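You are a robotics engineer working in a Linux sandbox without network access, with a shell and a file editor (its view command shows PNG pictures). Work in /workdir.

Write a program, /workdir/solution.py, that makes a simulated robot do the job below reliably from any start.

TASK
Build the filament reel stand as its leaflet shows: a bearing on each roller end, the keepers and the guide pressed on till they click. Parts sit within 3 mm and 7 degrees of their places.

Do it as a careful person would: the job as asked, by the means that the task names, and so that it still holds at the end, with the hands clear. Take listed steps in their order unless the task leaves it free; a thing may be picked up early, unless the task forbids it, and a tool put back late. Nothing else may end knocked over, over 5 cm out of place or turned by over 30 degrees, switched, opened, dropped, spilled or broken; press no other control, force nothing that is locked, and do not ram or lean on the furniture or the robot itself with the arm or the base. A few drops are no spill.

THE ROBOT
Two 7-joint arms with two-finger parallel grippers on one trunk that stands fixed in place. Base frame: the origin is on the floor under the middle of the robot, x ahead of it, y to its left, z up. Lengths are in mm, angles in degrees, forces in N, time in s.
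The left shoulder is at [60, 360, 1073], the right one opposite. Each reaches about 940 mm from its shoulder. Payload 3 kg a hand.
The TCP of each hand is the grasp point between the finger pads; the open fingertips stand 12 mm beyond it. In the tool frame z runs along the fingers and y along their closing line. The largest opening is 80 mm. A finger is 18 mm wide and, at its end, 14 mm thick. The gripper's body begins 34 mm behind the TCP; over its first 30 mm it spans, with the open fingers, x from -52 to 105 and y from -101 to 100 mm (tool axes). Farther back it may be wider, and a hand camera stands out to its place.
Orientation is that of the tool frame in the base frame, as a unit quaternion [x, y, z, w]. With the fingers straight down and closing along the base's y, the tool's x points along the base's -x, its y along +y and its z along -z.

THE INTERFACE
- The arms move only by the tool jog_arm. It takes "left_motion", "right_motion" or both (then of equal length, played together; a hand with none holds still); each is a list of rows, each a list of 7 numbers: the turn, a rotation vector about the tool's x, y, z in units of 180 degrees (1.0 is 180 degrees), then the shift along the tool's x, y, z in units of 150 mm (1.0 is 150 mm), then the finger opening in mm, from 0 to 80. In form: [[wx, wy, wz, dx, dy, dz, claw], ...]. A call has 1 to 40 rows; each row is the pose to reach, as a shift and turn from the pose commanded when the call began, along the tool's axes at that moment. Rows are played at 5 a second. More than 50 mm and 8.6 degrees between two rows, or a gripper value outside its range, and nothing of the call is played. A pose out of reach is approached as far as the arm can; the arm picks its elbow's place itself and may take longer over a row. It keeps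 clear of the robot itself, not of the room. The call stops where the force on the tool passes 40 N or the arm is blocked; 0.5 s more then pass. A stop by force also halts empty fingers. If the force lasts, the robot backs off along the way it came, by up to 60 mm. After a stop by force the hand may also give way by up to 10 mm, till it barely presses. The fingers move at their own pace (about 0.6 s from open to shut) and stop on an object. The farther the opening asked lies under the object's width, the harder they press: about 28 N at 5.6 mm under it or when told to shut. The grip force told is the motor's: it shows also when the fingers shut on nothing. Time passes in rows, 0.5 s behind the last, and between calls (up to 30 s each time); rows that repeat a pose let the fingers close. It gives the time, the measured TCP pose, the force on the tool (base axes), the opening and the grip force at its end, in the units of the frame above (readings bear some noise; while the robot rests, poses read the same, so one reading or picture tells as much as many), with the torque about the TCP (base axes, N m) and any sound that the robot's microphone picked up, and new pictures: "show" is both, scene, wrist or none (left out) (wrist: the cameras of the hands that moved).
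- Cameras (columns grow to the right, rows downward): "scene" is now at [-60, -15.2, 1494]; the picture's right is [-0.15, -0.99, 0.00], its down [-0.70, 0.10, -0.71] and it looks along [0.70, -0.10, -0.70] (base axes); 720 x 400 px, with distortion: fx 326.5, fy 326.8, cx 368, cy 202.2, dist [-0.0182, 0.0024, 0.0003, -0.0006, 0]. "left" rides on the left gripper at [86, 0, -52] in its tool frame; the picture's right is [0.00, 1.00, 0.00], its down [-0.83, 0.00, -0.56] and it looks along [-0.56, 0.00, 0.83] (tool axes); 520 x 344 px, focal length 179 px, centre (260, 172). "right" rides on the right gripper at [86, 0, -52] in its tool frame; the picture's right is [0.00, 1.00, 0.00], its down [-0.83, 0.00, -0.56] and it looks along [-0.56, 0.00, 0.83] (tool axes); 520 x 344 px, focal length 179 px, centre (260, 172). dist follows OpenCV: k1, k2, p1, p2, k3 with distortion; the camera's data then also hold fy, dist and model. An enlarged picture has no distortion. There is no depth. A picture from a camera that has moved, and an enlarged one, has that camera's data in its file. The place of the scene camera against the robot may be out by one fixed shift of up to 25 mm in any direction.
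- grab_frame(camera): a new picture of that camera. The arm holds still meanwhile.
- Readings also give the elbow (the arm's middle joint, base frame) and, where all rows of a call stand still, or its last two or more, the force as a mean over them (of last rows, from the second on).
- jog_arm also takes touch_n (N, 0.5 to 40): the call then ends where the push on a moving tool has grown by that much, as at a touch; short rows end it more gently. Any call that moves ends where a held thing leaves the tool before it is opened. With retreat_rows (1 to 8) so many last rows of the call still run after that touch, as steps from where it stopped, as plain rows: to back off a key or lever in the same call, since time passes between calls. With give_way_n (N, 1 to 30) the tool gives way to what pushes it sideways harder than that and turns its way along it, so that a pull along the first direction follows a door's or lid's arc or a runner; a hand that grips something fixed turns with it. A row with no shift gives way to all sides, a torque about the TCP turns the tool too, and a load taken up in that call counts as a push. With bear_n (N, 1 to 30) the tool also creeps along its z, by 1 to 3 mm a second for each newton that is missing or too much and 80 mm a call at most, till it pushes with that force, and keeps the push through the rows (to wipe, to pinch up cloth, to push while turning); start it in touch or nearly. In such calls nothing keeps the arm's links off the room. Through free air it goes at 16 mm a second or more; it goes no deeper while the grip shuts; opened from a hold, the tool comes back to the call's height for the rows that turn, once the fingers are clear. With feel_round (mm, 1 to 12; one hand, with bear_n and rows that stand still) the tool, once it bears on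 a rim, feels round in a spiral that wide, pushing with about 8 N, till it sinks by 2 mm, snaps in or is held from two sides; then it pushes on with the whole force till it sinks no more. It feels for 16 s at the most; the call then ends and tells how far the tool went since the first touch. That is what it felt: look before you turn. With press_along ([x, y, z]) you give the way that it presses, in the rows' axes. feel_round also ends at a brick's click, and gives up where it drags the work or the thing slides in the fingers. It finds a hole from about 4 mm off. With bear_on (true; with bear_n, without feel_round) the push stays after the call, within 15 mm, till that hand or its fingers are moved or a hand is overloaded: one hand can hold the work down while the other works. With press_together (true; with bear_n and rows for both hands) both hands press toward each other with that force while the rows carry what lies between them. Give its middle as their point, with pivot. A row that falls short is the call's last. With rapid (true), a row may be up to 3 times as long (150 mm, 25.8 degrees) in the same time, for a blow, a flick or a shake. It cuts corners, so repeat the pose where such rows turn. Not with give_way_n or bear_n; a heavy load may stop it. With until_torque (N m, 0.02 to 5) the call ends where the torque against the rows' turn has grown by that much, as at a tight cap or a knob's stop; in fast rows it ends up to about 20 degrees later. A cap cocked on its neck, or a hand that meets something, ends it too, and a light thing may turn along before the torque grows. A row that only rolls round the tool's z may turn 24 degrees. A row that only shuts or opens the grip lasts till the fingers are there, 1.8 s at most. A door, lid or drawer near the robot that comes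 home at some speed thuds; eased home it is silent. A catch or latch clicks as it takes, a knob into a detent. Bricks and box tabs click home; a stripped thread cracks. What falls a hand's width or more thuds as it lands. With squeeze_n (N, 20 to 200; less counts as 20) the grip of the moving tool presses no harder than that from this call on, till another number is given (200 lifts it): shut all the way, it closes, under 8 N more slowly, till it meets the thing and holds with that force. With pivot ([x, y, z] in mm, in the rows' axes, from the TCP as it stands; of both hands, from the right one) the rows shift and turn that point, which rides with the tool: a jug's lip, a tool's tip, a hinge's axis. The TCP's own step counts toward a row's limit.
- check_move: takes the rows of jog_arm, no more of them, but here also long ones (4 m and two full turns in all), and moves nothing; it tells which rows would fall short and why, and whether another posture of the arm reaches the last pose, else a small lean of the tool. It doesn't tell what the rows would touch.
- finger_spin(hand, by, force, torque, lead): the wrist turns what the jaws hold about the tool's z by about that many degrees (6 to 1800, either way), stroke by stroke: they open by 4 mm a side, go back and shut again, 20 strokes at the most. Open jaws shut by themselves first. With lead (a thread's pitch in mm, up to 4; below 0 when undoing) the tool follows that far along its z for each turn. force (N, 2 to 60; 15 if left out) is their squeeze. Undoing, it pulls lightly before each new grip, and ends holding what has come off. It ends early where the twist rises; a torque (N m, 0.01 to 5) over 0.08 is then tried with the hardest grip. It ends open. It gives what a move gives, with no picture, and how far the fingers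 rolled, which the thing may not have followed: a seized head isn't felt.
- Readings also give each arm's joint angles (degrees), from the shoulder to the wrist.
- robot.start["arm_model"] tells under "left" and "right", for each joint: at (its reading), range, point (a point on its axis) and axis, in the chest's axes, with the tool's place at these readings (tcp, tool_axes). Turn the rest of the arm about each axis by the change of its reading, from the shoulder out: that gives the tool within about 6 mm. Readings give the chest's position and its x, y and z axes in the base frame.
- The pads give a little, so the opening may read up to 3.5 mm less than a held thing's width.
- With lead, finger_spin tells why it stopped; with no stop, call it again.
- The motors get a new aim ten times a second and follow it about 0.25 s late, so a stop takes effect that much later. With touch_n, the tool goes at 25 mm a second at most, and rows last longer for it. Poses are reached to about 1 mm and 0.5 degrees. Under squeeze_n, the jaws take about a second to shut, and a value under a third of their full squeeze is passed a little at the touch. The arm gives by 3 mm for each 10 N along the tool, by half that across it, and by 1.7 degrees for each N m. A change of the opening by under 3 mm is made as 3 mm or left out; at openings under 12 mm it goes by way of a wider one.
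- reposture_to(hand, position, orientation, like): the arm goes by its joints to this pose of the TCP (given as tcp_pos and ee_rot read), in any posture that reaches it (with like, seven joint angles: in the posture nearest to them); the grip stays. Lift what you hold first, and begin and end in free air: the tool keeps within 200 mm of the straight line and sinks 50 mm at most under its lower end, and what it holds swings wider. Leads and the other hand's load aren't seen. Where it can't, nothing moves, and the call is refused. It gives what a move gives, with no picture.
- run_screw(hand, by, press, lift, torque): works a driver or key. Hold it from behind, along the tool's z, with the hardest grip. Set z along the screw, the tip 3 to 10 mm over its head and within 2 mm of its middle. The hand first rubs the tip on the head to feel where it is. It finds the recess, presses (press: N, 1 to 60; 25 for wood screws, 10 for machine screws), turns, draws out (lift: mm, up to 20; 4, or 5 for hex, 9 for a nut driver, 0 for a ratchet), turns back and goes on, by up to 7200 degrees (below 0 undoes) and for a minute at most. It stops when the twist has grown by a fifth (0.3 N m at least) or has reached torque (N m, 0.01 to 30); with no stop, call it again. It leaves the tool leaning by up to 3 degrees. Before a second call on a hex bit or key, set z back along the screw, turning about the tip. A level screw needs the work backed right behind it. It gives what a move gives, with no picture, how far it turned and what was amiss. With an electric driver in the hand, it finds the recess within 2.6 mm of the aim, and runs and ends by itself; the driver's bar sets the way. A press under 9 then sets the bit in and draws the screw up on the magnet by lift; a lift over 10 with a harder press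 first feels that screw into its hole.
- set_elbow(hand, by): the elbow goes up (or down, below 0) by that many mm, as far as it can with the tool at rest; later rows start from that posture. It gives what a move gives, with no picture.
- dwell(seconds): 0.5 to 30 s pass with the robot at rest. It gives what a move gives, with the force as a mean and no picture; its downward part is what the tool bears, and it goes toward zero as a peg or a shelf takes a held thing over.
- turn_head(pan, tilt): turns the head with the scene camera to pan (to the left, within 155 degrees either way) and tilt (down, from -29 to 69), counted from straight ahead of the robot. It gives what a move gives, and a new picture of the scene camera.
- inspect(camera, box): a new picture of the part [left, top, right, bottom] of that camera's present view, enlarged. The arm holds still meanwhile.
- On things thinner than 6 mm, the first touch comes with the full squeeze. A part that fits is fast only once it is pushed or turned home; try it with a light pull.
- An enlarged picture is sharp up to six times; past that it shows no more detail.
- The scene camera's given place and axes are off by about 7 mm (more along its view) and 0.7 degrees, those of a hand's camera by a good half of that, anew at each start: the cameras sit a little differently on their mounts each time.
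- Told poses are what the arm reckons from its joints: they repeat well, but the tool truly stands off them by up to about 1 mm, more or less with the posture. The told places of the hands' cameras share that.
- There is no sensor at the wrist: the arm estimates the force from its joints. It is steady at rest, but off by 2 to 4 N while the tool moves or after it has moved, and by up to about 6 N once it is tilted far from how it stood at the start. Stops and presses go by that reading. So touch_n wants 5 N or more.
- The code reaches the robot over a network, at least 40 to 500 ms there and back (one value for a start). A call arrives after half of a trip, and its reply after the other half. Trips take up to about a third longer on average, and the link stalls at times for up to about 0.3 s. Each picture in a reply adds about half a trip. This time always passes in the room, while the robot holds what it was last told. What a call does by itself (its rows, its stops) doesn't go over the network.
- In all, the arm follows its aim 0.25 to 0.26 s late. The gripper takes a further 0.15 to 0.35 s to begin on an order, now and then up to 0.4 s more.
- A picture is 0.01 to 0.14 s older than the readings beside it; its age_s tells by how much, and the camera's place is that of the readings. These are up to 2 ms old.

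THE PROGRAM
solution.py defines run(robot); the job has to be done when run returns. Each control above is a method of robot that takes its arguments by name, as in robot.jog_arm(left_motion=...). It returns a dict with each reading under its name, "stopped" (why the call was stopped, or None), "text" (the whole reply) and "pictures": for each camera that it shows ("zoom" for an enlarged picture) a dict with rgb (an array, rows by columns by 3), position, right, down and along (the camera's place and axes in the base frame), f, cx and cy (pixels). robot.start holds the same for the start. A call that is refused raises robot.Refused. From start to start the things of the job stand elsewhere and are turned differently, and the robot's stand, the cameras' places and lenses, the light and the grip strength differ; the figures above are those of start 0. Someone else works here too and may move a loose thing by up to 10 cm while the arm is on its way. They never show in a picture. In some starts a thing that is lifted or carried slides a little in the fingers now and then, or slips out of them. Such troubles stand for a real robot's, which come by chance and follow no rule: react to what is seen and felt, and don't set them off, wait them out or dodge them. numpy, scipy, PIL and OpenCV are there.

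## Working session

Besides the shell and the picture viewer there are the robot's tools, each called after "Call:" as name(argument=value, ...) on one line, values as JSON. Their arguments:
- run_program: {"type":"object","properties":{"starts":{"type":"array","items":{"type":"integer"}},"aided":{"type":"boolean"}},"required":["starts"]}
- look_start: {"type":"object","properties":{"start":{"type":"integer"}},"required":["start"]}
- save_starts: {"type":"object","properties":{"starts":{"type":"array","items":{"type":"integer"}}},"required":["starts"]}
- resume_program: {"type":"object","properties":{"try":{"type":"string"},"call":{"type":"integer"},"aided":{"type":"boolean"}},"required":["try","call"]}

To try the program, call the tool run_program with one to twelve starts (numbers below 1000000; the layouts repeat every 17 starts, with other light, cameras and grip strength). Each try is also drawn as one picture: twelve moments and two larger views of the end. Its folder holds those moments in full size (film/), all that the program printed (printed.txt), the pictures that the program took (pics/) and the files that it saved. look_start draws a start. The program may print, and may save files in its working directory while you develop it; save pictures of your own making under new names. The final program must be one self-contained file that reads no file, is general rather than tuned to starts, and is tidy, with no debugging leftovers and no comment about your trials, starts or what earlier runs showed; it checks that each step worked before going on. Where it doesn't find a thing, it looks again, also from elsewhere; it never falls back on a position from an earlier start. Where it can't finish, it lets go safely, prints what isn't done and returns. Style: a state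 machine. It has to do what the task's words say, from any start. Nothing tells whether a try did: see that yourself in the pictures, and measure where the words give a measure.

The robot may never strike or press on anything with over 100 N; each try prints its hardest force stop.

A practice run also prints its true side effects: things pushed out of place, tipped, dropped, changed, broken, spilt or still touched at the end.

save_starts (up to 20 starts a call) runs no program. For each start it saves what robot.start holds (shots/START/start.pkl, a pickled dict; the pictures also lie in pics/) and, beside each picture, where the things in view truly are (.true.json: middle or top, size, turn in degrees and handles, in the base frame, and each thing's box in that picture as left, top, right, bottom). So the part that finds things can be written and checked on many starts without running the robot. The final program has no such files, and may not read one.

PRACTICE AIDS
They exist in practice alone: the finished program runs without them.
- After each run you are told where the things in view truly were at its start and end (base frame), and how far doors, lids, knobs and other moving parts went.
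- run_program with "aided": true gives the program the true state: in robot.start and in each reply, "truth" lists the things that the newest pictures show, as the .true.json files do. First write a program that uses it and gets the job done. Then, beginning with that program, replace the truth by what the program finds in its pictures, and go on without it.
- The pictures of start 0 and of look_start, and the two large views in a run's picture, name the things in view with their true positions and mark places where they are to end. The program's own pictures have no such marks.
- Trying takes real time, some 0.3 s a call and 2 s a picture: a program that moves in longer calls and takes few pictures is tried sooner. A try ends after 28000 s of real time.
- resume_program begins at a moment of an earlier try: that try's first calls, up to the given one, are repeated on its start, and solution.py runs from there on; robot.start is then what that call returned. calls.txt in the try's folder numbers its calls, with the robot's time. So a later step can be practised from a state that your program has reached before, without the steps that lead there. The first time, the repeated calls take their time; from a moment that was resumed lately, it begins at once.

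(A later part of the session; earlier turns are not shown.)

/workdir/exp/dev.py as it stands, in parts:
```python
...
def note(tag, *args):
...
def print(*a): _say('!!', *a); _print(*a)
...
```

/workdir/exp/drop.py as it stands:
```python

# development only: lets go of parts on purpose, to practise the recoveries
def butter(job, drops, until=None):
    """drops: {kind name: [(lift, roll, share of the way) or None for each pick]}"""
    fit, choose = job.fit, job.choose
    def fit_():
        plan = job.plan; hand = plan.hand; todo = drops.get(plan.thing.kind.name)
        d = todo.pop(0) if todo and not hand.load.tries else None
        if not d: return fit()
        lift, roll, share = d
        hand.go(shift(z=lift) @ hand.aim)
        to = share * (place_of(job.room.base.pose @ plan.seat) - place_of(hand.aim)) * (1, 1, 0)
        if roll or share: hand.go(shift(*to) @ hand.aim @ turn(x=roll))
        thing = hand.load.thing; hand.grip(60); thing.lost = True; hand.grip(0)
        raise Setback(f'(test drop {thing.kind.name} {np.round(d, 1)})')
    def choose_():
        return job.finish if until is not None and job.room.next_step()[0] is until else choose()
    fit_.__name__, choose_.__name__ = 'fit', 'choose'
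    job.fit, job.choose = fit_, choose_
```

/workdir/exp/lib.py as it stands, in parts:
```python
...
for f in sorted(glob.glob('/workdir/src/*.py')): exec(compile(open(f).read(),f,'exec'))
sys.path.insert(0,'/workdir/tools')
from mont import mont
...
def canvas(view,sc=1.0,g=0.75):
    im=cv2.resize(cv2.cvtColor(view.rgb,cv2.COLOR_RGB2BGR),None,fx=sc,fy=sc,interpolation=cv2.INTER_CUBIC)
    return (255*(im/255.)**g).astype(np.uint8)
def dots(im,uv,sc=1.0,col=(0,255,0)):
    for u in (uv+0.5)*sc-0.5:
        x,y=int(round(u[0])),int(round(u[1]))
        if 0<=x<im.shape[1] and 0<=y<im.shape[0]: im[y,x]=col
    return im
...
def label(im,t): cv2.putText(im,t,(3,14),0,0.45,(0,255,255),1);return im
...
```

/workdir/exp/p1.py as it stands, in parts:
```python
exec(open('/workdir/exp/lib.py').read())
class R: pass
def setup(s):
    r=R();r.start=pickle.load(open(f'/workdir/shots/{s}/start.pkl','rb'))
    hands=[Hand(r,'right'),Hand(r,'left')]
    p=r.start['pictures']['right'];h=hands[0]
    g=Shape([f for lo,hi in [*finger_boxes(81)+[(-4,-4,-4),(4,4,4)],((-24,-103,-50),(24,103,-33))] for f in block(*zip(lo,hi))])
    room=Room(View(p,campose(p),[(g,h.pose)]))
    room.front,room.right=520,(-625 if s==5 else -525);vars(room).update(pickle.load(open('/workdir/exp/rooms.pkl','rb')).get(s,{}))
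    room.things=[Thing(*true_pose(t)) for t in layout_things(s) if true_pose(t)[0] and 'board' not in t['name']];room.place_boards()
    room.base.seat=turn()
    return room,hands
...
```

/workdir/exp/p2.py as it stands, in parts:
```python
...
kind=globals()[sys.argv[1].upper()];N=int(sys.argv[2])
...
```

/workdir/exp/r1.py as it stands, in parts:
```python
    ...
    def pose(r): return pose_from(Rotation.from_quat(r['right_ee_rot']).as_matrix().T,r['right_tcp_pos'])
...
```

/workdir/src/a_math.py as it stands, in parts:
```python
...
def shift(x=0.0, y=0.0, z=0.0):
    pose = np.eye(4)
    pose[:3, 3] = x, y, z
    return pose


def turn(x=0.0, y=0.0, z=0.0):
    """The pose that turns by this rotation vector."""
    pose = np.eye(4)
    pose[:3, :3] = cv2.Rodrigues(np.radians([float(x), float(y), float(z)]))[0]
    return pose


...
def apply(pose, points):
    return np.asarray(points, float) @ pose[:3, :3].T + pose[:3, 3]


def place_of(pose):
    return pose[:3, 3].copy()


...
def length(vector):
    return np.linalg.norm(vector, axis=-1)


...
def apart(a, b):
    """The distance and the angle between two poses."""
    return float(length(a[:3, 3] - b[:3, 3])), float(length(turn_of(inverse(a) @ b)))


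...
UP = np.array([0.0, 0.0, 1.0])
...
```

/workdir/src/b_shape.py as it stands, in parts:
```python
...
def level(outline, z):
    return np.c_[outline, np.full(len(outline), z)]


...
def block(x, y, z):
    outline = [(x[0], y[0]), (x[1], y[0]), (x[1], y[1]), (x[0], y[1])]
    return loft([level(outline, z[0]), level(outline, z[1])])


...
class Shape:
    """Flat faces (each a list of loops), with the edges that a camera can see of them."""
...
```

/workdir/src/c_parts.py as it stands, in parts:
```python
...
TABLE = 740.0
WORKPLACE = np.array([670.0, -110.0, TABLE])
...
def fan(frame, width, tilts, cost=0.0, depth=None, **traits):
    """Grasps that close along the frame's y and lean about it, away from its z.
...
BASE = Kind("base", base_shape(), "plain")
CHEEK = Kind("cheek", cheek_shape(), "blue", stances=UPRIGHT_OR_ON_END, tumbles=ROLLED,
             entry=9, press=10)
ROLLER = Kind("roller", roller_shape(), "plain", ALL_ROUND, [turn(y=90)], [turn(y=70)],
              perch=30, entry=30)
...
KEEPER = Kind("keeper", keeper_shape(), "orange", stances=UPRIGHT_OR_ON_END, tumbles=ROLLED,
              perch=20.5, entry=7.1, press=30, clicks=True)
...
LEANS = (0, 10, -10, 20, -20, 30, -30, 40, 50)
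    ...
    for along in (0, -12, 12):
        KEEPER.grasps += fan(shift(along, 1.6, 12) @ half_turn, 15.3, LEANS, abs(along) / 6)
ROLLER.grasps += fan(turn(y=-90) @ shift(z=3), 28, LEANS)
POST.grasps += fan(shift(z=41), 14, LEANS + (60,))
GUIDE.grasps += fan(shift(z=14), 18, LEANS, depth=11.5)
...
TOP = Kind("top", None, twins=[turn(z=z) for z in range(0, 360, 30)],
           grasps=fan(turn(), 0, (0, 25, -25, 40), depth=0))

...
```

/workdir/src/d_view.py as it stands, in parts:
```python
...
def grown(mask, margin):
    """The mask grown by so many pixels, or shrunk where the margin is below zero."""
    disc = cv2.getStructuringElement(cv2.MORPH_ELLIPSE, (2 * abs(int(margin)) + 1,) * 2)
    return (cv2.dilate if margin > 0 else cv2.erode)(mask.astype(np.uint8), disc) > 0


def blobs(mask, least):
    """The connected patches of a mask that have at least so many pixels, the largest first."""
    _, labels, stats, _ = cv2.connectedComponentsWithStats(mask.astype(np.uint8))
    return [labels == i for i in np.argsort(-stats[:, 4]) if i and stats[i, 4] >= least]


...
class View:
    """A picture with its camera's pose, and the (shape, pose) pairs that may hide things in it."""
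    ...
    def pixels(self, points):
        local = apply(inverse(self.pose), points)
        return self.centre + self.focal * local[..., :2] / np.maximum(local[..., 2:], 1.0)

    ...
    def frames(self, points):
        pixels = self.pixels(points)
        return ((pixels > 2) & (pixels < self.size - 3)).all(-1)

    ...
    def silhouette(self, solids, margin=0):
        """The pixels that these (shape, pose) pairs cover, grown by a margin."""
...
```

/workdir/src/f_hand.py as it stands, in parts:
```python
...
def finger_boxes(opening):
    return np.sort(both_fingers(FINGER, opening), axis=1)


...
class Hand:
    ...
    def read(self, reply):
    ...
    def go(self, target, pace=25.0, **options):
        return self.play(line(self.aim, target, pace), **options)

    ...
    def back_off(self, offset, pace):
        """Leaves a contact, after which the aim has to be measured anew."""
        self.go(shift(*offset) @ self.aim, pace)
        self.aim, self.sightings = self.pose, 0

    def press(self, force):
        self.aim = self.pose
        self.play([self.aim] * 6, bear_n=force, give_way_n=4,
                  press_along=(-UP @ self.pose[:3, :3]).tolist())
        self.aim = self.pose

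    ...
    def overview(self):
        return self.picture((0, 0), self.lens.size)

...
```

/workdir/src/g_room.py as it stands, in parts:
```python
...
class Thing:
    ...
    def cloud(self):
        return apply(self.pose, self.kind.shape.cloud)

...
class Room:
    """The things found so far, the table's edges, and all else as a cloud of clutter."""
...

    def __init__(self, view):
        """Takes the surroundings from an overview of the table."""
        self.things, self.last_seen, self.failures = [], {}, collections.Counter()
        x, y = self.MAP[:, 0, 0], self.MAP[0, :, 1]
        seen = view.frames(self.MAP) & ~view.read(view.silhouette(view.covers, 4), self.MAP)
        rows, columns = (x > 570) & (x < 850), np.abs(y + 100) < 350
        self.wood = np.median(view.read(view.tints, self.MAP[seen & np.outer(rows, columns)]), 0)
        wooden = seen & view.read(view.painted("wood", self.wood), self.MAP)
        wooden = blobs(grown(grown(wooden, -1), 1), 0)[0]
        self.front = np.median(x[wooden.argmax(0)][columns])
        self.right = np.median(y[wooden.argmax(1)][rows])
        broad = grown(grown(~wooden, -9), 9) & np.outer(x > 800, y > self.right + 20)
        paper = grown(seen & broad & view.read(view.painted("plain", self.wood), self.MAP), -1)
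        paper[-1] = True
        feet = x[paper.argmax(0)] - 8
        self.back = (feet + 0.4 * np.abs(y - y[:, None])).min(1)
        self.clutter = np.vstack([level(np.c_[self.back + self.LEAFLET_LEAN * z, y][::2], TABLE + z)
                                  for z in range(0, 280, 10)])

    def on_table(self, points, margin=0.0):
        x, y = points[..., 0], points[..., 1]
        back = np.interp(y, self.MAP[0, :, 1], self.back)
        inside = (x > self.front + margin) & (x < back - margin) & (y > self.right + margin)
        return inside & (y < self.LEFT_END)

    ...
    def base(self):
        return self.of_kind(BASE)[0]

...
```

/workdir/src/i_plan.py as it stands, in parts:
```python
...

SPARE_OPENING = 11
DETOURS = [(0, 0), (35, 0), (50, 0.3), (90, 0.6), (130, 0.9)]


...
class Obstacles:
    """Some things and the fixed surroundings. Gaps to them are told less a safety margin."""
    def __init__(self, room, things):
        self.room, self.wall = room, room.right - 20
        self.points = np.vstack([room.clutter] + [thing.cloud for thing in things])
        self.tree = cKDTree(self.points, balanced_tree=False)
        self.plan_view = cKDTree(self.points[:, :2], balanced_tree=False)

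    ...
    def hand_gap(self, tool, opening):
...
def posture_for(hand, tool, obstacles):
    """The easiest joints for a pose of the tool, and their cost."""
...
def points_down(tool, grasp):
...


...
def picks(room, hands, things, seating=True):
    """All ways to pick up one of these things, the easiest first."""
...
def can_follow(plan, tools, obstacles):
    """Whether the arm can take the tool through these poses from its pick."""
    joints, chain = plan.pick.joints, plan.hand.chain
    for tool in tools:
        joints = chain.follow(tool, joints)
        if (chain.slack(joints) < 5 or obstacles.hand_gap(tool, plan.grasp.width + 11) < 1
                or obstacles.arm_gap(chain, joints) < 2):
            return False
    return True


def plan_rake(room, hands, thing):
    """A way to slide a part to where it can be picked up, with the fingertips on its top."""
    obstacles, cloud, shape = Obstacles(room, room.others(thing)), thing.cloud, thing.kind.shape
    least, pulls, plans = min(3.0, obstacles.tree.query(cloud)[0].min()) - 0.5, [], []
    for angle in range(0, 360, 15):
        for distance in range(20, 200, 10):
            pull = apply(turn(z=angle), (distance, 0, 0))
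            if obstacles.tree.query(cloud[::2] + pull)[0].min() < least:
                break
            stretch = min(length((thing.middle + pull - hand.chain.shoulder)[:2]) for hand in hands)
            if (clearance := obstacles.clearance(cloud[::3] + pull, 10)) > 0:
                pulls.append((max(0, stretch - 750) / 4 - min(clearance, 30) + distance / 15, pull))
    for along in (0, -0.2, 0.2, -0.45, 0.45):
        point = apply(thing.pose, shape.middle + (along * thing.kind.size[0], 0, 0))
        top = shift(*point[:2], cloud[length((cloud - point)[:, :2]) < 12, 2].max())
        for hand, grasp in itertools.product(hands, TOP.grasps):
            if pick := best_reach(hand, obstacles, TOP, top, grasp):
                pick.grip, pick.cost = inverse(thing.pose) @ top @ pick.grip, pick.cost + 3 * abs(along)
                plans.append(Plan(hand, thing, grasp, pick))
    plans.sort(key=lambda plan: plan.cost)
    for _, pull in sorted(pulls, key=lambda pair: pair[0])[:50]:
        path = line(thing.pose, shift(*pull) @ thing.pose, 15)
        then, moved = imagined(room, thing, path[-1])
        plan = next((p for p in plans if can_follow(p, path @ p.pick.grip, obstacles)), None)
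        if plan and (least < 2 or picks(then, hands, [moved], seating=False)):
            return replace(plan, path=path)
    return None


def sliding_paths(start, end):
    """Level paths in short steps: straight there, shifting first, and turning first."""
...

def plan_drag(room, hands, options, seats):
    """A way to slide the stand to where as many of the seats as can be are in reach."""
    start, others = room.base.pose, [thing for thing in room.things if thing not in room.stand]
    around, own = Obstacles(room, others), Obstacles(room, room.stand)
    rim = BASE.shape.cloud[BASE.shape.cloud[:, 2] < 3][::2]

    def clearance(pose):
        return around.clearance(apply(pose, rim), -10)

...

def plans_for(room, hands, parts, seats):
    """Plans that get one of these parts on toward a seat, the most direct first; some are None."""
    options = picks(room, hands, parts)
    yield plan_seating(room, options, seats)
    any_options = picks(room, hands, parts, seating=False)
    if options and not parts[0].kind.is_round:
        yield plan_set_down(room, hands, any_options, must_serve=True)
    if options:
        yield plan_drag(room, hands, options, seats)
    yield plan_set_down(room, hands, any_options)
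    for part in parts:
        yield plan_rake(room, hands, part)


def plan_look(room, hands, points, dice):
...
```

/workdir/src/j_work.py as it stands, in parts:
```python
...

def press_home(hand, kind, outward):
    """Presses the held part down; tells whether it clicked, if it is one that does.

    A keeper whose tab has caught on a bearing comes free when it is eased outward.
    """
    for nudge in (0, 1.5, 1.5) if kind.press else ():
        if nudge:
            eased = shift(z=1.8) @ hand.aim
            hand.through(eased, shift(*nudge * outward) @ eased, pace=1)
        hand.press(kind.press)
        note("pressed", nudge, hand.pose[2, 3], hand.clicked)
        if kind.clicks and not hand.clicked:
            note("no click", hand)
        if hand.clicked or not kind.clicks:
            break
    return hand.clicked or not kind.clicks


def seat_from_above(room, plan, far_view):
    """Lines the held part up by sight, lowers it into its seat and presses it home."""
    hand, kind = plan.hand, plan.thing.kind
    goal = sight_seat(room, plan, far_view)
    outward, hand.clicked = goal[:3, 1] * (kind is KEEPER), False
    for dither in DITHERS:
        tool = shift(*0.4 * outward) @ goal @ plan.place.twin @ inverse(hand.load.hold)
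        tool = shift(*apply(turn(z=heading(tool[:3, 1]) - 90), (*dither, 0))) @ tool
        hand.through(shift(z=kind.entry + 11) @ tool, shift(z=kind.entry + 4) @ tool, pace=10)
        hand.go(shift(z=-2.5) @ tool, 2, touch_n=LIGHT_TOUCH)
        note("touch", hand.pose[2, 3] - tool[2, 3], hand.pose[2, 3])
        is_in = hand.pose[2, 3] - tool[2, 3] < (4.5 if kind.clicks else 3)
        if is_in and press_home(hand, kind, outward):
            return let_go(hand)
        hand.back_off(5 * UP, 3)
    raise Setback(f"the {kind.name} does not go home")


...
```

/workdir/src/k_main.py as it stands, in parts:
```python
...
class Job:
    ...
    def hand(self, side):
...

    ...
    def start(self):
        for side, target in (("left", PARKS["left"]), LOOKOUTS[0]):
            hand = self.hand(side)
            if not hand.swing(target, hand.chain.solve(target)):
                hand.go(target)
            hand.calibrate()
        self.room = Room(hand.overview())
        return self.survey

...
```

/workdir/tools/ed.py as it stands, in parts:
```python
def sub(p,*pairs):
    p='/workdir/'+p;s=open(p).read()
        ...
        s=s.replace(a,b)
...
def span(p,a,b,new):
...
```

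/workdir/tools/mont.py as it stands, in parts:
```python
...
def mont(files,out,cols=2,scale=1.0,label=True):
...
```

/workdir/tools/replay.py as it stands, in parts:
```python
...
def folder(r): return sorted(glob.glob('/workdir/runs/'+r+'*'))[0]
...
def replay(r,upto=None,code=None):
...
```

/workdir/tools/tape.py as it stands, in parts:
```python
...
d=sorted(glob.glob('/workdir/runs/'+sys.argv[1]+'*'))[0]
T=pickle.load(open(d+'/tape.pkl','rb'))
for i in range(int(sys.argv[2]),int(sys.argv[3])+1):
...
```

View /workdir/view/a.png

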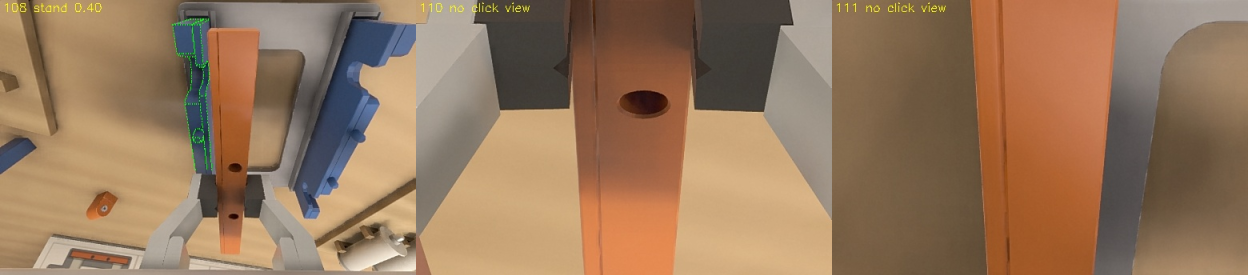

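```bash
cd /workdir && cat > solution.py <<'EOF'
def run(robot):
    def show(r): print(r['right_tcp_pos'][2], r['right_wrist_force'][2], 'SNAP' if 'snap' in r['text'] else '', (r['stopped'] or '')[:150], end=' | ')
    for i in range(7):
        r = robot.jog_arm(right_motion=[[0,0,0,0,0,0.6/150,0]]*2); show(r)
        if 'snap' in r['text'] or r['stopped']: break
EOF
```

```text
(no output)
```

Call:
resume_program(try="029_start10", call=95)

```text
start 10: the program ran to its end; ended at 146 s after 7 calls; force stops 0; side effects: roller cheek1 is still touched; roller keeper0 is still touched; picture: runs/030_start10/film.png
truly, at the start (base frame, mm): reel stand base middle [679.0, -118.0, 751.0], turned 27.0 degrees; side cheek middle [841.0, -89.0, 764.0], turned -96.0 degrees; side cheek middle [703.0, -260.0, 764.0], turned -7.0 degrees; reel roller middle [765.0, 190.0, 770.0], turned -86.0 degrees; black-sealed bearing middle [599.0, 175.0, 761.0], turned -86.0 degrees; black-sealed bearing middle [603.0, 111.0, 761.0], turned -86.0 degrees; reel roller middle [770.0, 120.0, 770.0], turned -86.0 degrees; black-sealed bearing middle [654.0, 179.0, 761.0], turned -86.0 degrees; black-sealed bearing middle [658.0, 115.0, 761.0], turned -86.0 degrees; guide post middle [797.0, -323.0, 767.0], turned -151.0 degrees; bearing keeper middle [678.0, -317.0, 761.0], turned 6.0 degrees; bearing keeper middle [683.0, -365.0, 761.0], turned 6.0 degrees; filament guide middle [858.0, -239.0, 754.0], turned 143.0 degrees; keeper board middle [681.0, -343.0, 750.0], turned -84.0 degrees; roller parts board middle [706.0, 151.0, 752.0], turned -86.0 degrees
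truly, at the end (base frame, mm): reel stand base middle [679.0, -118.0, 751.0], turned 27.0 degrees; side cheek middle [643.0, -82.0, 772.0], turned 27.0 degrees; side cheek middle [686.0, -168.0, 771.0], turned -153.0 degrees; reel roller middle [765.0, 190.0, 770.0], turned -86.0 degrees; black-sealed bearing middle [599.0, 175.0, 761.0], turned -86.0 degrees; black-sealed bearing middle [603.0, 111.0, 761.0], turned -86.0 degrees; reel roller middle [770.0, 120.0, 770.0], turned -86.0 degrees; black-sealed bearing middle [654.0, 179.0, 761.0], turned -86.0 degrees; black-sealed bearing middle [658.0, 115.0, 761.0], turned -86.0 degrees; guide post middle [797.0, -323.0, 767.0], turned -151.0 degrees; bearing keeper middle [687.0, -170.0, 790.0], turned -153.0 degrees; bearing keeper middle [683.0, -365.0, 761.0], turned 6.0 degrees; filament guide middle [858.0, -239.0, 754.0], turned 143.0 degrees; keeper board middle [681.0, -343.0, 750.0], turned -84.0 degrees; roller parts board middle [706.0, 151.0, 752.0], turned -86.0 degrees; reel stand leaflet middle [1088.0, -93.0, 873.0], turned -85.0 degrees
799.0 28.3   | 799.0 29.1   | 799.0 29.4   | 799.0 31.4   | 799.0 31.0   | 798.9 33.0   | 798.9 35.1   |
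```

```bash
cd /workdir && python tools/tape.py 029_start10 294 299 | cut -c1-200; python - <<'EOF'
import pickle
t=pickle.load(open('/workdir/runs/029_start10/tape.pkl','rb'))
for i in range(290,300): print(*[(i,l) for l in t[i][2]['text'].splitlines() if 'reach' in l],end='')
EOF
cat > /tmp/e.py <<'EOF'
import sys; sys.path.insert(0,'/workdir/tools')
from ed import *
sub('src/c_parts.py','fan(shift(along, 1.6, 12) @ half_turn, 15.3, LEANS, abs(along) / 6)','fan(shift(along, 1.6, 8.5) @ half_turn, 15.3, LEANS, abs(along) / 6, 5.7)')
sub('src/i_plan.py','room.right - 20','room.right - 22')
span('src/j_work.py','def press_home(','def seat_from_above','''def press_home(hand, kind):
    """Presses the held part down; tells whether it clicked, if it is one that does."""
    for _ in range(2 if kind.clicks else kind.press > 0):
        if not hand.clicked:
            hand.press(kind.press)
            note("pressed", hand.pose[2, 3], hand.clicked)
    return hand.clicked or not kind.clicks


''')
sub('src/j_work.py','hand.back_off(5 * UP, 3)\n    raise','hand.back_off((5 + 0.35 * kind.press * is_in) * UP, 3)\n    raise','(4.5 if kind.clicks else 3)','(4 if kind.clicks else 3)')
sub('src/g_room.py','''        self.back = (feet + 0.4 * np.abs(y - y[:, None])).min(1)
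''','''        aside = np.abs(y - y[:, None])
        self.back = (feet + np.maximum(0.4 * aside, 2 * aside - 90)).min(1)
''')
EOF
python /tmp/e.py; cat > /tmp/t.py <<'EOF'
exec(open('/workdir/exp/lib.py').read())
import subprocess; subprocess.run('tools/b.sh exp/dev.py',shell=True)
ims=[];out={}
for run in '025_start35 025_start36 022_start20 025_start38 025_start40 025_start41 021_start8 028_start9 025_start44 025_start45 022_start29 025_start47 025_start48 022_start32 025_start50'.split():
    G=replay(run,7,'/workdir/solution.py');job=G['DEV']['job'];r=job.room;L=int(run.split('start')[1])%17
    out[L]=dict(front=r.front, right=r.right, back=r.back, clutter=r.clutter)
    p=pickle.load(open(folder(run)+'/tape.pkl','rb'))[7][2]['pictures']['zoom'];p['rgb']=cv2.imdecode(p['rgb'],1);h=job.hand('right')
    v=View(p,h.pose@h.mount);im=canvas(v,0.6)
    dots(im,v.pixels(np.c_[r.back,r.MAP[0,:,1],r.MAP[0,:,2]]),0.6,(0,0,255));ims.append(label(im[:150],str(L)))
pickle.dump(out,open('/workdir/exp/rooms.pkl','wb'))
mont(ims,'/workdir/view/a.png',4)
EOF
python /tmp/t.py
```

```text
294 jog_ r 6r [ 0.   0.   0.  13.   0.  22.5 29. ] {'touch_n': 11} [ 900.2 -319.7  757.4] F [1.6 1.5 1.2] w 28.8 0.1 j [  6  74  -2  53 -31  33  63] 
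295 jog_ r 1r [0. 0. 0. 0. 0. 0. 0.] {} [ 900.1 -319.9  756.8] F [1.6 1.9 0.8] w 17.4 35.9 j [  6  74  -2  53 -31  33  63] 
296 jog_ r 2r [  0.    0.    0.  -25.   -0.  -43.3   0. ] {} [ 900.1 -320.1  806.8] F [1.6 3.2 0.5] w 17.4 35.9 j [  6  67  -2  59 -31  34  62] 
297 jog_ r 5r [25.  0. -0.  0.  0.  0.  0.] {} [ 899.  -320.2  806.7] F [-0.7  0.8  0.4] w 17.4 36.8 j [ 10  84  -7  25 -28  63  60] 
298 jog_ r 4r [  0.    0.    0.  -15.9  -7.2 -26.5   0. ] {} [ 899.2 -319.5  839.1] F [0.3 2.4 1.3] w 17.4 36.3 j [ 14  75 -14  38 -21  59  59] 
299 repo r  {} [753.9 -80.3 836.5] F [-1.5 -0.8 -0.9] w 17.4 36.3 j [ 24  45   0 100  18   6 -21] 
(297, 'right hand out of reach, approached as far as the arm can: row 4 (row 4: the arm is stretched; short by 1.0 mm and 5.0 degrees)')Traceback (most recent call last):
  File "/tmp/t.py", line 6, in <module>
    out[L]=dict(front=r.front, right=r.right, back=r.back, clutter=r.clutter)
                      ^^^^^^^
AttributeError: 'NoneType' object has no attribute 'front'
```

View /workdir/view/a.png

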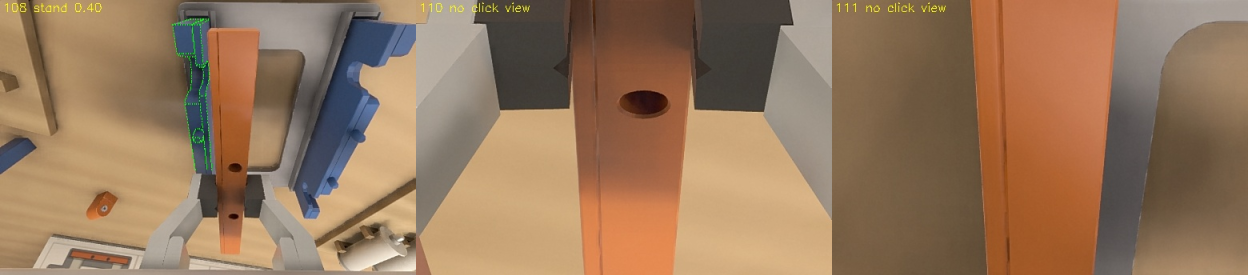

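```bash
cd /workdir && cat > /tmp/t.py <<'EOF'
exec(open('/workdir/exp/lib.py').read())
ims=[];out={}
for run in '025_start35 025_start36 022_start20 025_start38 025_start40 025_start41 021_start8 028_start9 025_start44 025_start45 022_start29 025_start47 025_start48 022_start32 025_start50'.split():
    G=replay(run,7);job=G['DEV']['job'];L=int(run.split('start')[1])%17
    p=pickle.load(open(folder(run)+'/tape.pkl','rb'))[7][2]['pictures']['zoom'];p['rgb']=cv2.imdecode(p['rgb'],1);h=job.hands['right'] if isinstance(job.hands,dict) else job.hands[0]
    g=Shape([f for lo,hi in [*finger_boxes(81),((-24,-103,-50),(24,103,-33))] for f in block(*zip(lo,hi))])
    v=View(p,h.pose@h.mount,[(g,h.pose)]);r=Room(v);im=canvas(v,0.6)
    out[L]=dict(front=r.front, right=r.right, back=r.back, clutter=r.clutter)
    cv2.polylines(im,[(0.6*v.pixels(np.c_[r.back,r.MAP[0,:,1],r.MAP[0,:,2]])).astype(np.int32)],False,(0,0,255));ims.append(label(im[:150],str(L)))
pickle.dump(out,open('/workdir/exp/rooms.pkl','wb'))
mont(ims,'/workdir/view/a.png',4)
EOF
python /tmp/t.py
```

```text
numpy/_core/fromnumeric.py:3860: RuntimeWarning: Mean of empty slice.
  return _methods._mean(a, axis=axis, dtype=dtype,
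numpy/_core/_methods.py:136: RuntimeWarning: invalid value encountered in divide
  ret = um.true_divide(
Traceback (most recent call last):
  File "/tmp/t.py", line 7, in <module>
    v=View(p,h.pose@h.mount,[(g,h.pose)]);r=Room(v);im=canvas(v,0.6)
                                            ~~~~^^^
  File "/workdir/src/g_room.py", line 54, in __init__
    wooden = blobs(grown(grown(wooden, -1), 1), 0)[0]
             ~~~~~~~~~~~~~~~~~~~~~~~~~~~~~~~~~~~~~^^^
IndexError: list index out of range
```

View /workdir/view/a.png

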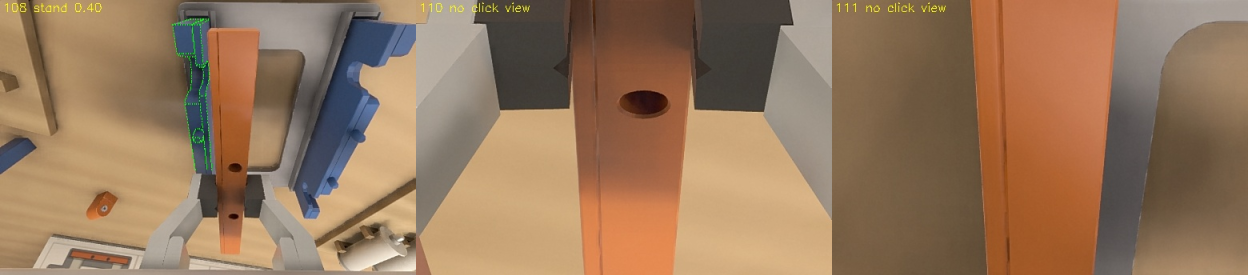

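```bash
cd /workdir && python - <<'EOF'
s=open('/tmp/t.py').read()
s=s.replace("G=replay(run,7)","T=pickle.load(open(folder(run)+'/tape.pkl','rb'));n=next(i for i in range(1,30) if T[i][1].get('box')==[0,0,520,344]);G=replay(run,n)").replace("pickle.load(open(folder(run)+'/tape.pkl','rb'))[7]","T[n]")
open('/tmp/t.py','w').write(s)
EOF
python /tmp/t.py && echo ok; (timeout 500 python exp/p2.py cheek 1 1 3 9 10 12 14 15 16 > /tmp/a.txt 2>&1;  timeout 200 python exp/p2.py roller 2 1 5 12 >> /tmp/a.txt 2>&1; timeout 200 python exp/p2.py keeper 2 1 3 8 14 >> /tmp/a.txt 2>&1) & timeout 500 python exp/p2.py bearing 4 1 3 8 12 > /tmp/b.txt 2>&1; wait; cat /tmp/a.txt /tmp/b.txt | cut -c1-170
```

```text
ok
1.0 [853 -89 746] -101: chR0/0 RAKER25/2[-40 -69] SETR20/8[630 -220 820] chR60/5 21s
3.0 [877 -160 746] -115: chR0/0 SETR40/7[730 -70 820] chR70/5 9s
9.0 [765 -46 746] -88: chR0/0 SETR0/11[690 -245 746] SETR30/6[690 -245 820] chR70/4 12s
10.0 [883 -40 746] -99: chR0/0 RAKER25/5[-49 -49] SETR30/11[670  5 820] chL70/5 13s
12.0 [809 -51 746] -94: chR0/0 STUCK cheek 30s
14.0 [834 -107 746] -88: chR0/0 RAKER25/2[-19 -5] SETR30/8[630 -270 820] chR60/4 9s
15.0 [907 -1 746] -97: chR0/0 STUCK cheek 2s
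16.0 [867 -110 746] -110: chR0/0 SETR40/8[630 -270 820] chR60/4 7s
1.0 [800 93 767] 100: roL0/0 RAKEL25/2[ 0 190] roL20/2 3s
1.1 [694 194 767] 80: RAKEL0/0[ 0 100] roL20/2 2s
5.0 [763 136 767] 111: roL20/3 DRAG[-27  42 -104] roL10/3 5s
5.1 [726 56 767] 125: roR0/4 0s
12.0 [715 109 767] 95: roL0/0 RAKEL0/0[-5 -19] roR10/3 4s
12.1 [805 272 757] 56: DRAG[-42 12 84] roL20/4 4s
1.0 [684 -284 744] 7: keR0/0 keR0/6 1s
1.1 [671 -371 758] -8: SETR30/7[630 -220 820] keR70/5 5s
3.0 [661 -450 758] 6: RAKER0/0[0 80] keR0/0 SETR30/7[670 -270 820] keR70/4 5s
3.1 [698 -446 758] 5: SETR30/8[650 -270 820] keL50/5 3s
8.0 [765 -336 758] 7: keR0/1 SETR30/8[670  5 820] keL70/4 4s
8.1 [816 -378 754] -5: SETR20/8[670  5 820] keR70/4 4s
14.0 [852 -326 748] -34: keR0/1 SETR30/7[670 -220 820] keL60/5 4s
14.1 [746 -432 748] -34: SETR30/7[650 -220 820] keR70/5 4s
1.0 [637 136 753] 128: beL55/4 beR55/4 DRAG[-28 -16 -94] beR55/4 beR55/5 10s
1.1 [602 136 753] -18: beL55/4 DRAG[-28 -16 -94] beR55/4 beR55/5 8s
1.2 [632 206 753] 125: DRAG[-28 -16 -94] beR50/5 DRAG[ 0  0 -30] beL55/6 15s
1.3 [600 196 753] -139: beR55/5 1s
3.0 [616 27 753] -57: beR55/4 beL55/5 DRAG[ 10  15 -126] beR55/4 beR50/6 10s
3.1 [548 48 743] 80: beL55/5 DRAG[ 10  15 -126] beR55/4 beR50/6 10s
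3.2 [569 -30 743] -5: DRAG[-12 33 54] beL55/4 SETR0/2[670 -245 743] DRAG[22 0 30] beR50/7 22s
3.3 [632 70 753] -154: DRAG[ 0  0 -45] beL50/6 6s
8.0 [616 129 753] 129: beR55/4 beR55/4 beL55/4 SETR0/3[670  5 743] DRAG[-1 -34 -11] beL50/7 18s
8.1 [638 43 743] 56: beR55/4 beL55/4 DRAG[-23 -34 -11] beL50/6 8s
8.2 [592 137 753] -11: beL55/4 beL55/6 1s
8.3 [629 207 753] -46: beL55/5 0s
12.0 [643 86 753] 143: beR55/4 beL60/7 DRAG[0 18 30] beL60/4 beR50/6 11s
12.1 [634 122 753] 3: beL60/5 DRAG[0 18 30] beL60/4 beR55/5 9s
12.2 [576 189 753] 123: DRAG[0 18 30] beR55/4 beL60/4 8s
12.3 [637 128 753] -171: DRAG[-22 54  0] SETR0/2[670 -145 743] beR50/5 13s
```

View /workdir/view/a.png

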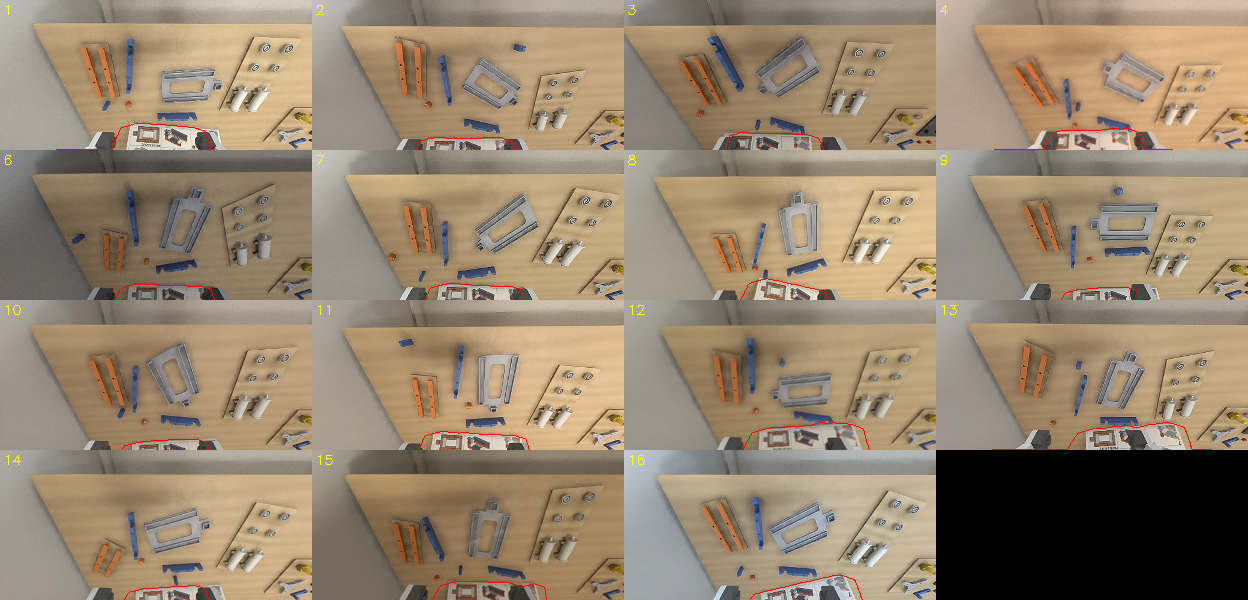

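```bash
cd /workdir && cat > /tmp/e.py <<'EOF'
import sys; sys.path.insert(0,'/workdir/tools')
from ed import *
span('src/g_room.py','    def __init__(self, view):','    def on_table','''    def __init__(self, near_view, far_view):
        """Takes the table's edges from one overview, and the leaflet's foot from another."""
        self.things, self.last_seen, self.failures = [], {}, collections.Counter()
        x, y = self.MAP[:, 0, 0], self.MAP[0, :, 1]
        rows, columns = (x > 570) & (x < 850), np.abs(y + 100) < 350
        self.wood = np.median(near_view.read(near_view.tints, self.MAP[np.outer(rows, columns)]), 0)
        wooden = self.table_top(near_view)
        self.front = np.median(x[wooden.argmax(0)][columns])
        self.right = np.median(y[wooden.argmax(1)][rows])
        broad = grown(grown(~self.table_top(far_view), -9), 9)
        broad &= np.outer(x > 800, y > self.right + 20)
        paper = grown(broad & self.mapped(far_view, "plain"), -1)
        paper[-1] = True
        feet, aside = x[paper.argmax(0)] - 8, np.abs(y - y[:, None])
        self.back = (feet + np.maximum(0.4 * aside, 2 * aside - 70)).min(1)
        self.clutter = np.vstack([level(np.c_[self.back + self.LEAFLET_LEAN * z, y][::2], TABLE + z)
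                                  for z in range(0, 280, 10)])

    def mapped(self, view, colour):
        painted = view.painted(colour, self.wood) & ~view.silhouette(view.covers, 4)
        return view.frames(self.MAP) & view.read(painted, self.MAP)

    def table_top(self, view):
        return blobs(grown(grown(self.mapped(view, "wood"), -1), 1), 0)[0]

''')
sub('src/k_main.py','''        self.room = Room(hand.overview())
''','''        near_view = hand.overview()
        hand.go(shift(x=100) @ hand.aim)
        self.room = Room(near_view, hand.overview())
''')
sub('src/c_parts.py','''ROLLER.grasps += fan(turn(y=-90) @ shift(z=3), 28, LEANS)
''','''for along, above in itertools.product((0, -18, 18), (3, 7.5)):
    ROLLER.grasps += fan(turn(y=-90) @ shift(along, 0, above), 28, LEANS, abs(along) / 9 + above - 3)
''','(0, 25, -25, 40), depth=0','(0, 25, -25, 40, 55), depth=0')
sub('src/i_plan.py','min(clearance, 30) + distance / 15','min(clearance, 24) + distance / 10')
span('src/i_plan.py','def plan_drag(','def plans_for','''def plan_drag(room, hands, merit, enough):
    """A way to slide the stand to the nearest pose of enough merit, or else of the most."""
    start = room.base.pose
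    around = Obstacles(room, [thing for thing in room.things if thing.seat is None])

    def clearance(pose):
        return around.clearance(apply(pose, BASE_RIM), -10)

    goals = [shift(x, y, start[2, 3]) @ turn(z=yaw) for x in range(588, 790, 22)
             for y in range(-330, 140, 18) for yaw in range(0, 360, 15)]
    goals.sort(key=lambda goal: np.dot(apart(start, goal), (0.01, 0.006)) + 2 * abs(goal[1, 0])
               + length(place_of(goal) - WORKPLACE) / 100)
    topmost = next(parts for kind in (KEEPER, CHEEK, BASE)
                   if (parts := [part for part in room.stand if part.kind is kind]))
    handles = [plan for plan in picks(room, hands, topmost) if abs(plan.tool[2, 1]) < 0.1][:30]
    least, best, most = min(7, clearance(start) - 1), None, merit(start)
    for goal in goals:
        if most < enough and clearance(goal) > 12 and (count := merit(goal)) > most:
            paths = [path for path in sliding_paths(start, goal)
                     if min(map(clearance, path)) > least]
            for path, plan in itertools.product(paths, handles):
                if can_follow(plan, path[::-2][::-1] @ plan.thing.seat @ plan.pick.grip, around):
                    best, most = replace(plan, path=path), count
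                    break
    return best


def plan_drag_into_reach(room, hands, options, seats):
    """A way to slide the stand to where these picks reach as many of the seats as can be."""
    around = Obstacles(room, [thing for thing in room.things if thing.seat is None])
    start, own = room.base.pose, Obstacles(room, room.stand)

    def ways_to(seat):
        for plan in options[:8]:
            out, opening = seat[:3, 2] * plan.grasp.by_corner, plan.grasp.width + SPARE_OPENING
            for tool in seat @ np.array(plan.thing.kind.twins) @ plan.grasp.pose:
                if (points_down(tool, plan.grasp)
                        and own.hand_gap(start @ shift(*9 * out) @ tool, opening) > 0):
                    yield plan.hand, tool, shift(*27 * out) @ tool

    def seats_in_reach(pose):
        return sum(any(around.hand_gap(pose @ before, 40) > 4 and around.hand_gap(pose @ tool, 40) > 4
                       and posture_for(hand, pose @ tool, around)[1] < 2
                       for hand, tool, before in ways) for ways in approaches)

    approaches = [list(ways_to(seat)) for seat in seats]
    return plan_drag(room, hands, seats_in_reach, sum(map(bool, approaches)))


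def plan_drag_away(room, hands, part):
    """A way to slide the stand away from a part that it hems in."""
    near = cKDTree(part.cloud)
    return plan_drag(room, hands, lambda pose: near.query(apply(pose, BASE_RIM))[0].min() // 35, 3)


''')
sub('src/i_plan.py','yield plan_drag(room, hands, options, seats)','yield plan_drag_into_reach(room, hands, options, seats)',
'''        yield plan_rake(room, hands, part)
''','''        yield plan_rake(room, hands, part)
        yield plan_drag_away(room, hands, part)
''','SPARE_OPENING = 11\n','SPARE_OPENING = 11\nBASE_RIM = BASE.shape.cloud[BASE.shape.cloud[:, 2] < 3][::2]\n',
'plan.grasp.width + 11) < 1','opening) < 1','''    joints, chain = plan.pick.joints, plan.hand.chain
''','''    joints, chain, opening = plan.pick.joints, plan.hand.chain, plan.grasp.width + SPARE_OPENING
''')
EOF
python /tmp/e.py;  timeout 500 python exp/p2.py cheek 1 12 15 | cut -c1-200
cat > /tmp/x.py <<'EOF'
def go_on(job):
    butter(job, dict(roller=[(50, 0, 0), None, None, (60, 0, 0.35)], bearing=[(30, 0, 0), None, (60, 0, 0.3), None, None, (50, 0, 0.6)]), KEEPER); job.run()
EOF
tools/b.sh exp/dev.py exp/drop.py /tmp/x.py
```

```text
Traceback (most recent call last):
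  File "/workdir/exp/p2.py", line 7, in <module>
    room,hands=setup(s)
               ~~~~~^^^
  File "<string>", line 8, in setup
TypeError: Room.__init__() missing 1 required positional argument: 'far_view'
```

Call:
run_program(starts=[8,11])

```text
start 8: the program ran to its end; ended at 44 s after 39 calls; force stops 0; side effects: roller cheek0 is still touched; picture: runs/031_start8/film.png
truly, at the start (base frame, mm): reel stand base middle [660.0, -119.0, 751.0], turned -169.0 degrees; side cheek middle [829.0, -80.0, 764.0], turned -69.0 degrees; side cheek middle [724.0, -261.0, 764.0], turned -18.0 degrees; reel roller middle [747.0, 179.0, 770.0], turned -91.0 degrees; black-sealed bearing middle [580.0, 179.0, 761.0], turned -91.0 degrees; black-sealed bearing middle [579.0, 115.0, 761.0], turned -91.0 degrees; reel roller middle [746.0, 109.0, 770.0], turned -91.0 degrees; black-sealed bearing middle [635.0, 178.0, 761.0], turned -91.0 degrees; black-sealed bearing middle [634.0, 114.0, 761.0], turned -91.0 degrees; guide post middle [862.0, -247.0, 767.0], turned -151.0 degrees; bearing keeper middle [767.0, -352.0, 761.0], turned 2.0 degrees; bearing keeper middle [768.0, -400.0, 761.0], turned 2.0 degrees; filament guide middle [836.0, -292.0, 754.0], turned -153.0 degrees; roller parts board middle [685.0, 145.0, 752.0], turned -91.0 degrees; keeper board middle [767.0, -378.0, 750.0], turned -88.0 degrees
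truly, at the end (base frame, mm): reel stand base middle [661.0, -118.0, 751.0], turned -169.0 degrees; side cheek middle [668.0, -68.0, 772.0], turned 11.0 degrees; side cheek middle [724.0, -261.0, 764.0], turned -18.0 degrees; reel roller middle [747.0, 179.0, 770.0], turned -91.0 degrees; black-sealed bearing middle [580.0, 179.0, 761.0], turned -91.0 degrees; black-sealed bearing middle [579.0, 115.0, 761.0], turned -91.0 degrees; reel roller middle [746.0, 109.0, 770.0], turned -91.0 degrees; black-sealed bearing middle [635.0, 178.0, 761.0], turned -91.0 degrees; black-sealed bearing middle [634.0, 114.0, 761.0], turned -91.0 degrees; guide post middle [862.0, -247.0, 767.0], turned -151.0 degrees; bearing keeper middle [767.0, -352.0, 761.0], turned 2.0 degrees; bearing keeper middle [768.0, -400.0, 761.0], turned 2.0 degrees; filament guide middle [836.0, -292.0, 754.0], turned -153.0 degrees; roller parts board middle [685.0, 145.0, 752.0], turned -91.0 degrees; keeper board middle [767.0, -378.0, 750.0], turned -88.0 degrees; reel stand leaflet middle [1058.0, -112.0, 873.0], turned -109.0 degrees
     ~~~~~^^^^^^^^^^^^^^^^^^^^^^^^^^^^^^^^^^^^^^^^^
  File "solution.py", line 2370, in go_on
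    butter(job, dict(roller=[(50, 0, 0), None, None, (60, 0, 0.35)], bearing=[(30, 0, 0), None, (60, 0, 0.3), None, None, (50, 0, 0.6)]), KEEPER); job.run()
                                                                                                                                                   ~~~~~~~^^
  File "solution.py", line 2095, in run
    state = state()
  File "solution.py", line 2358, in fit_
    if not d: return fit()
                     ~~~^^
  File "solution.py", line 2236, in fit
    seat_from_above(room, plan, view)
    ~~~~~~~~~~~~~~~^^^^^^^^^^^^^^^^^^
  File "solution.py", line 1983, in seat_from_above
    if is_in and press_home(hand, kind, outward):
                 ~~~~~~~~~~^^^^^^^^^^^^^^^^^^^^^
TypeError: press_home() takes 2 positional arguments but 3 were given

real 76s cpu 11s

start 11: the program ran to its end; ended at 38 s after 37 calls; force stops 0; side effects: roller cheek0 is still touched; picture: runs/031_start11/film.png
truly, at the start (base frame, mm): reel stand base middle [694.0, -91.0, 751.0], turned 2.0 degrees; side cheek middle [848.0, -117.0, 764.0], turned -85.0 degrees; side cheek middle [640.0, -216.0, 764.0], turned -11.0 degrees; reel roller middle [819.0, 183.0, 770.0], turned -95.0 degrees; black-sealed bearing middle [653.0, 195.0, 761.0], turned -95.0 degrees; black-sealed bearing middle [647.0, 131.0, 761.0], turned -95.0 degrees; reel roller middle [813.0, 113.0, 770.0], turned -95.0 degrees; black-sealed bearing middle [708.0, 190.0, 761.0], turned -95.0 degrees; black-sealed bearing middle [702.0, 126.0, 761.0], turned -95.0 degrees; guide post middle [555.0, -348.0, 767.0], turned -77.0 degrees; bearing keeper middle [739.0, -316.0, 761.0], turned -6.0 degrees; bearing keeper middle [734.0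, -363.0, 761.0], turned -6.0 degrees; filament guide middle [769.0, -184.0, 754.0], turned 86.0 degrees; roller parts board middle [755.0, 153.0, 752.0], turned -95.0 degrees; keeper board middle [736.0, -341.0, 750.0], turned -96.0 degrees; sun gear middle [827.0, 408.0, 780.0], turned -90.0 degrees
truly, at the end (base frame, mm): reel stand base middle [693.0, -91.0, 751.0], turned 2.0 degrees; side cheek middle [675.0, -44.0, 772.0], turned 2.0 degrees; side cheek middle [640.0, -216.0, 764.0], turned -11.0 degrees; reel roller middle [819.0, 183.0, 770.0], turned -95.0 degrees; black-sealed bearing middle [653.0, 195.0, 761.0], turned -95.0 degrees; black-sealed bearing middle [647.0, 131.0, 761.0], turned -95.0 degrees; reel roller middle [813.0, 113.0, 770.0], turned -95.0 degrees; black-sealed bearing middle [708.0, 190.0, 761.0], turned -95.0 degrees; black-sealed bearing middle [702.0, 126.0, 761.0], turned -95.0 degrees; guide post middle [555.0, -348.0, 767.0], turned -77.0 degrees; bearing keeper middle [739.0, -316.0, 761.0], turned -6.0 degrees; bearing keeper middle [734.0, -363.0, 761.0], turned -6.0 degrees; filament guide middle [769.0, -184.0, 754.0], turned 86.0 degrees; roller parts board middle [755.0, 153.0, 752.0], turned -95.0 degrees; keeper board middle [736.0, -341.0, 750.0], turned -96.0 degrees; reel stand leaflet middle [1035.0, -147.0, 873.0], turned -95.0 degrees
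     ~~~~~^^^^^^^^^^^^^^^^^^^^^^^^^^^^^^^^^^^^^^^^^
  File "solution.py", line 2370, in go_on
    butter(job, dict(roller=[(50, 0, 0), None, None, (60, 0, 0.35)], bearing=[(30, 0, 0), None, (60, 0, 0.3), None, None, (50, 0, 0.6)]), KEEPER); job.run()
                                                                                                                                                   ~~~~~~~^^
  File "solution.py", line 2095, in run
    state = state()
  File "solution.py", line 2358, in fit_
    if not d: return fit()
                     ~~~^^
  File "solution.py", line 2236, in fit
    seat_from_above(room, plan, view)
    ~~~~~~~~~~~~~~~^^^^^^^^^^^^^^^^^^
  File "solution.py", line 1983, in seat_from_above
    if is_in and press_home(hand, kind, outward):
                 ~~~~~~~~~~^^^^^^^^^^^^^^^^^^^^^
TypeError: press_home() takes 2 positional arguments but 3 were given

real 69s cpu 11s
```

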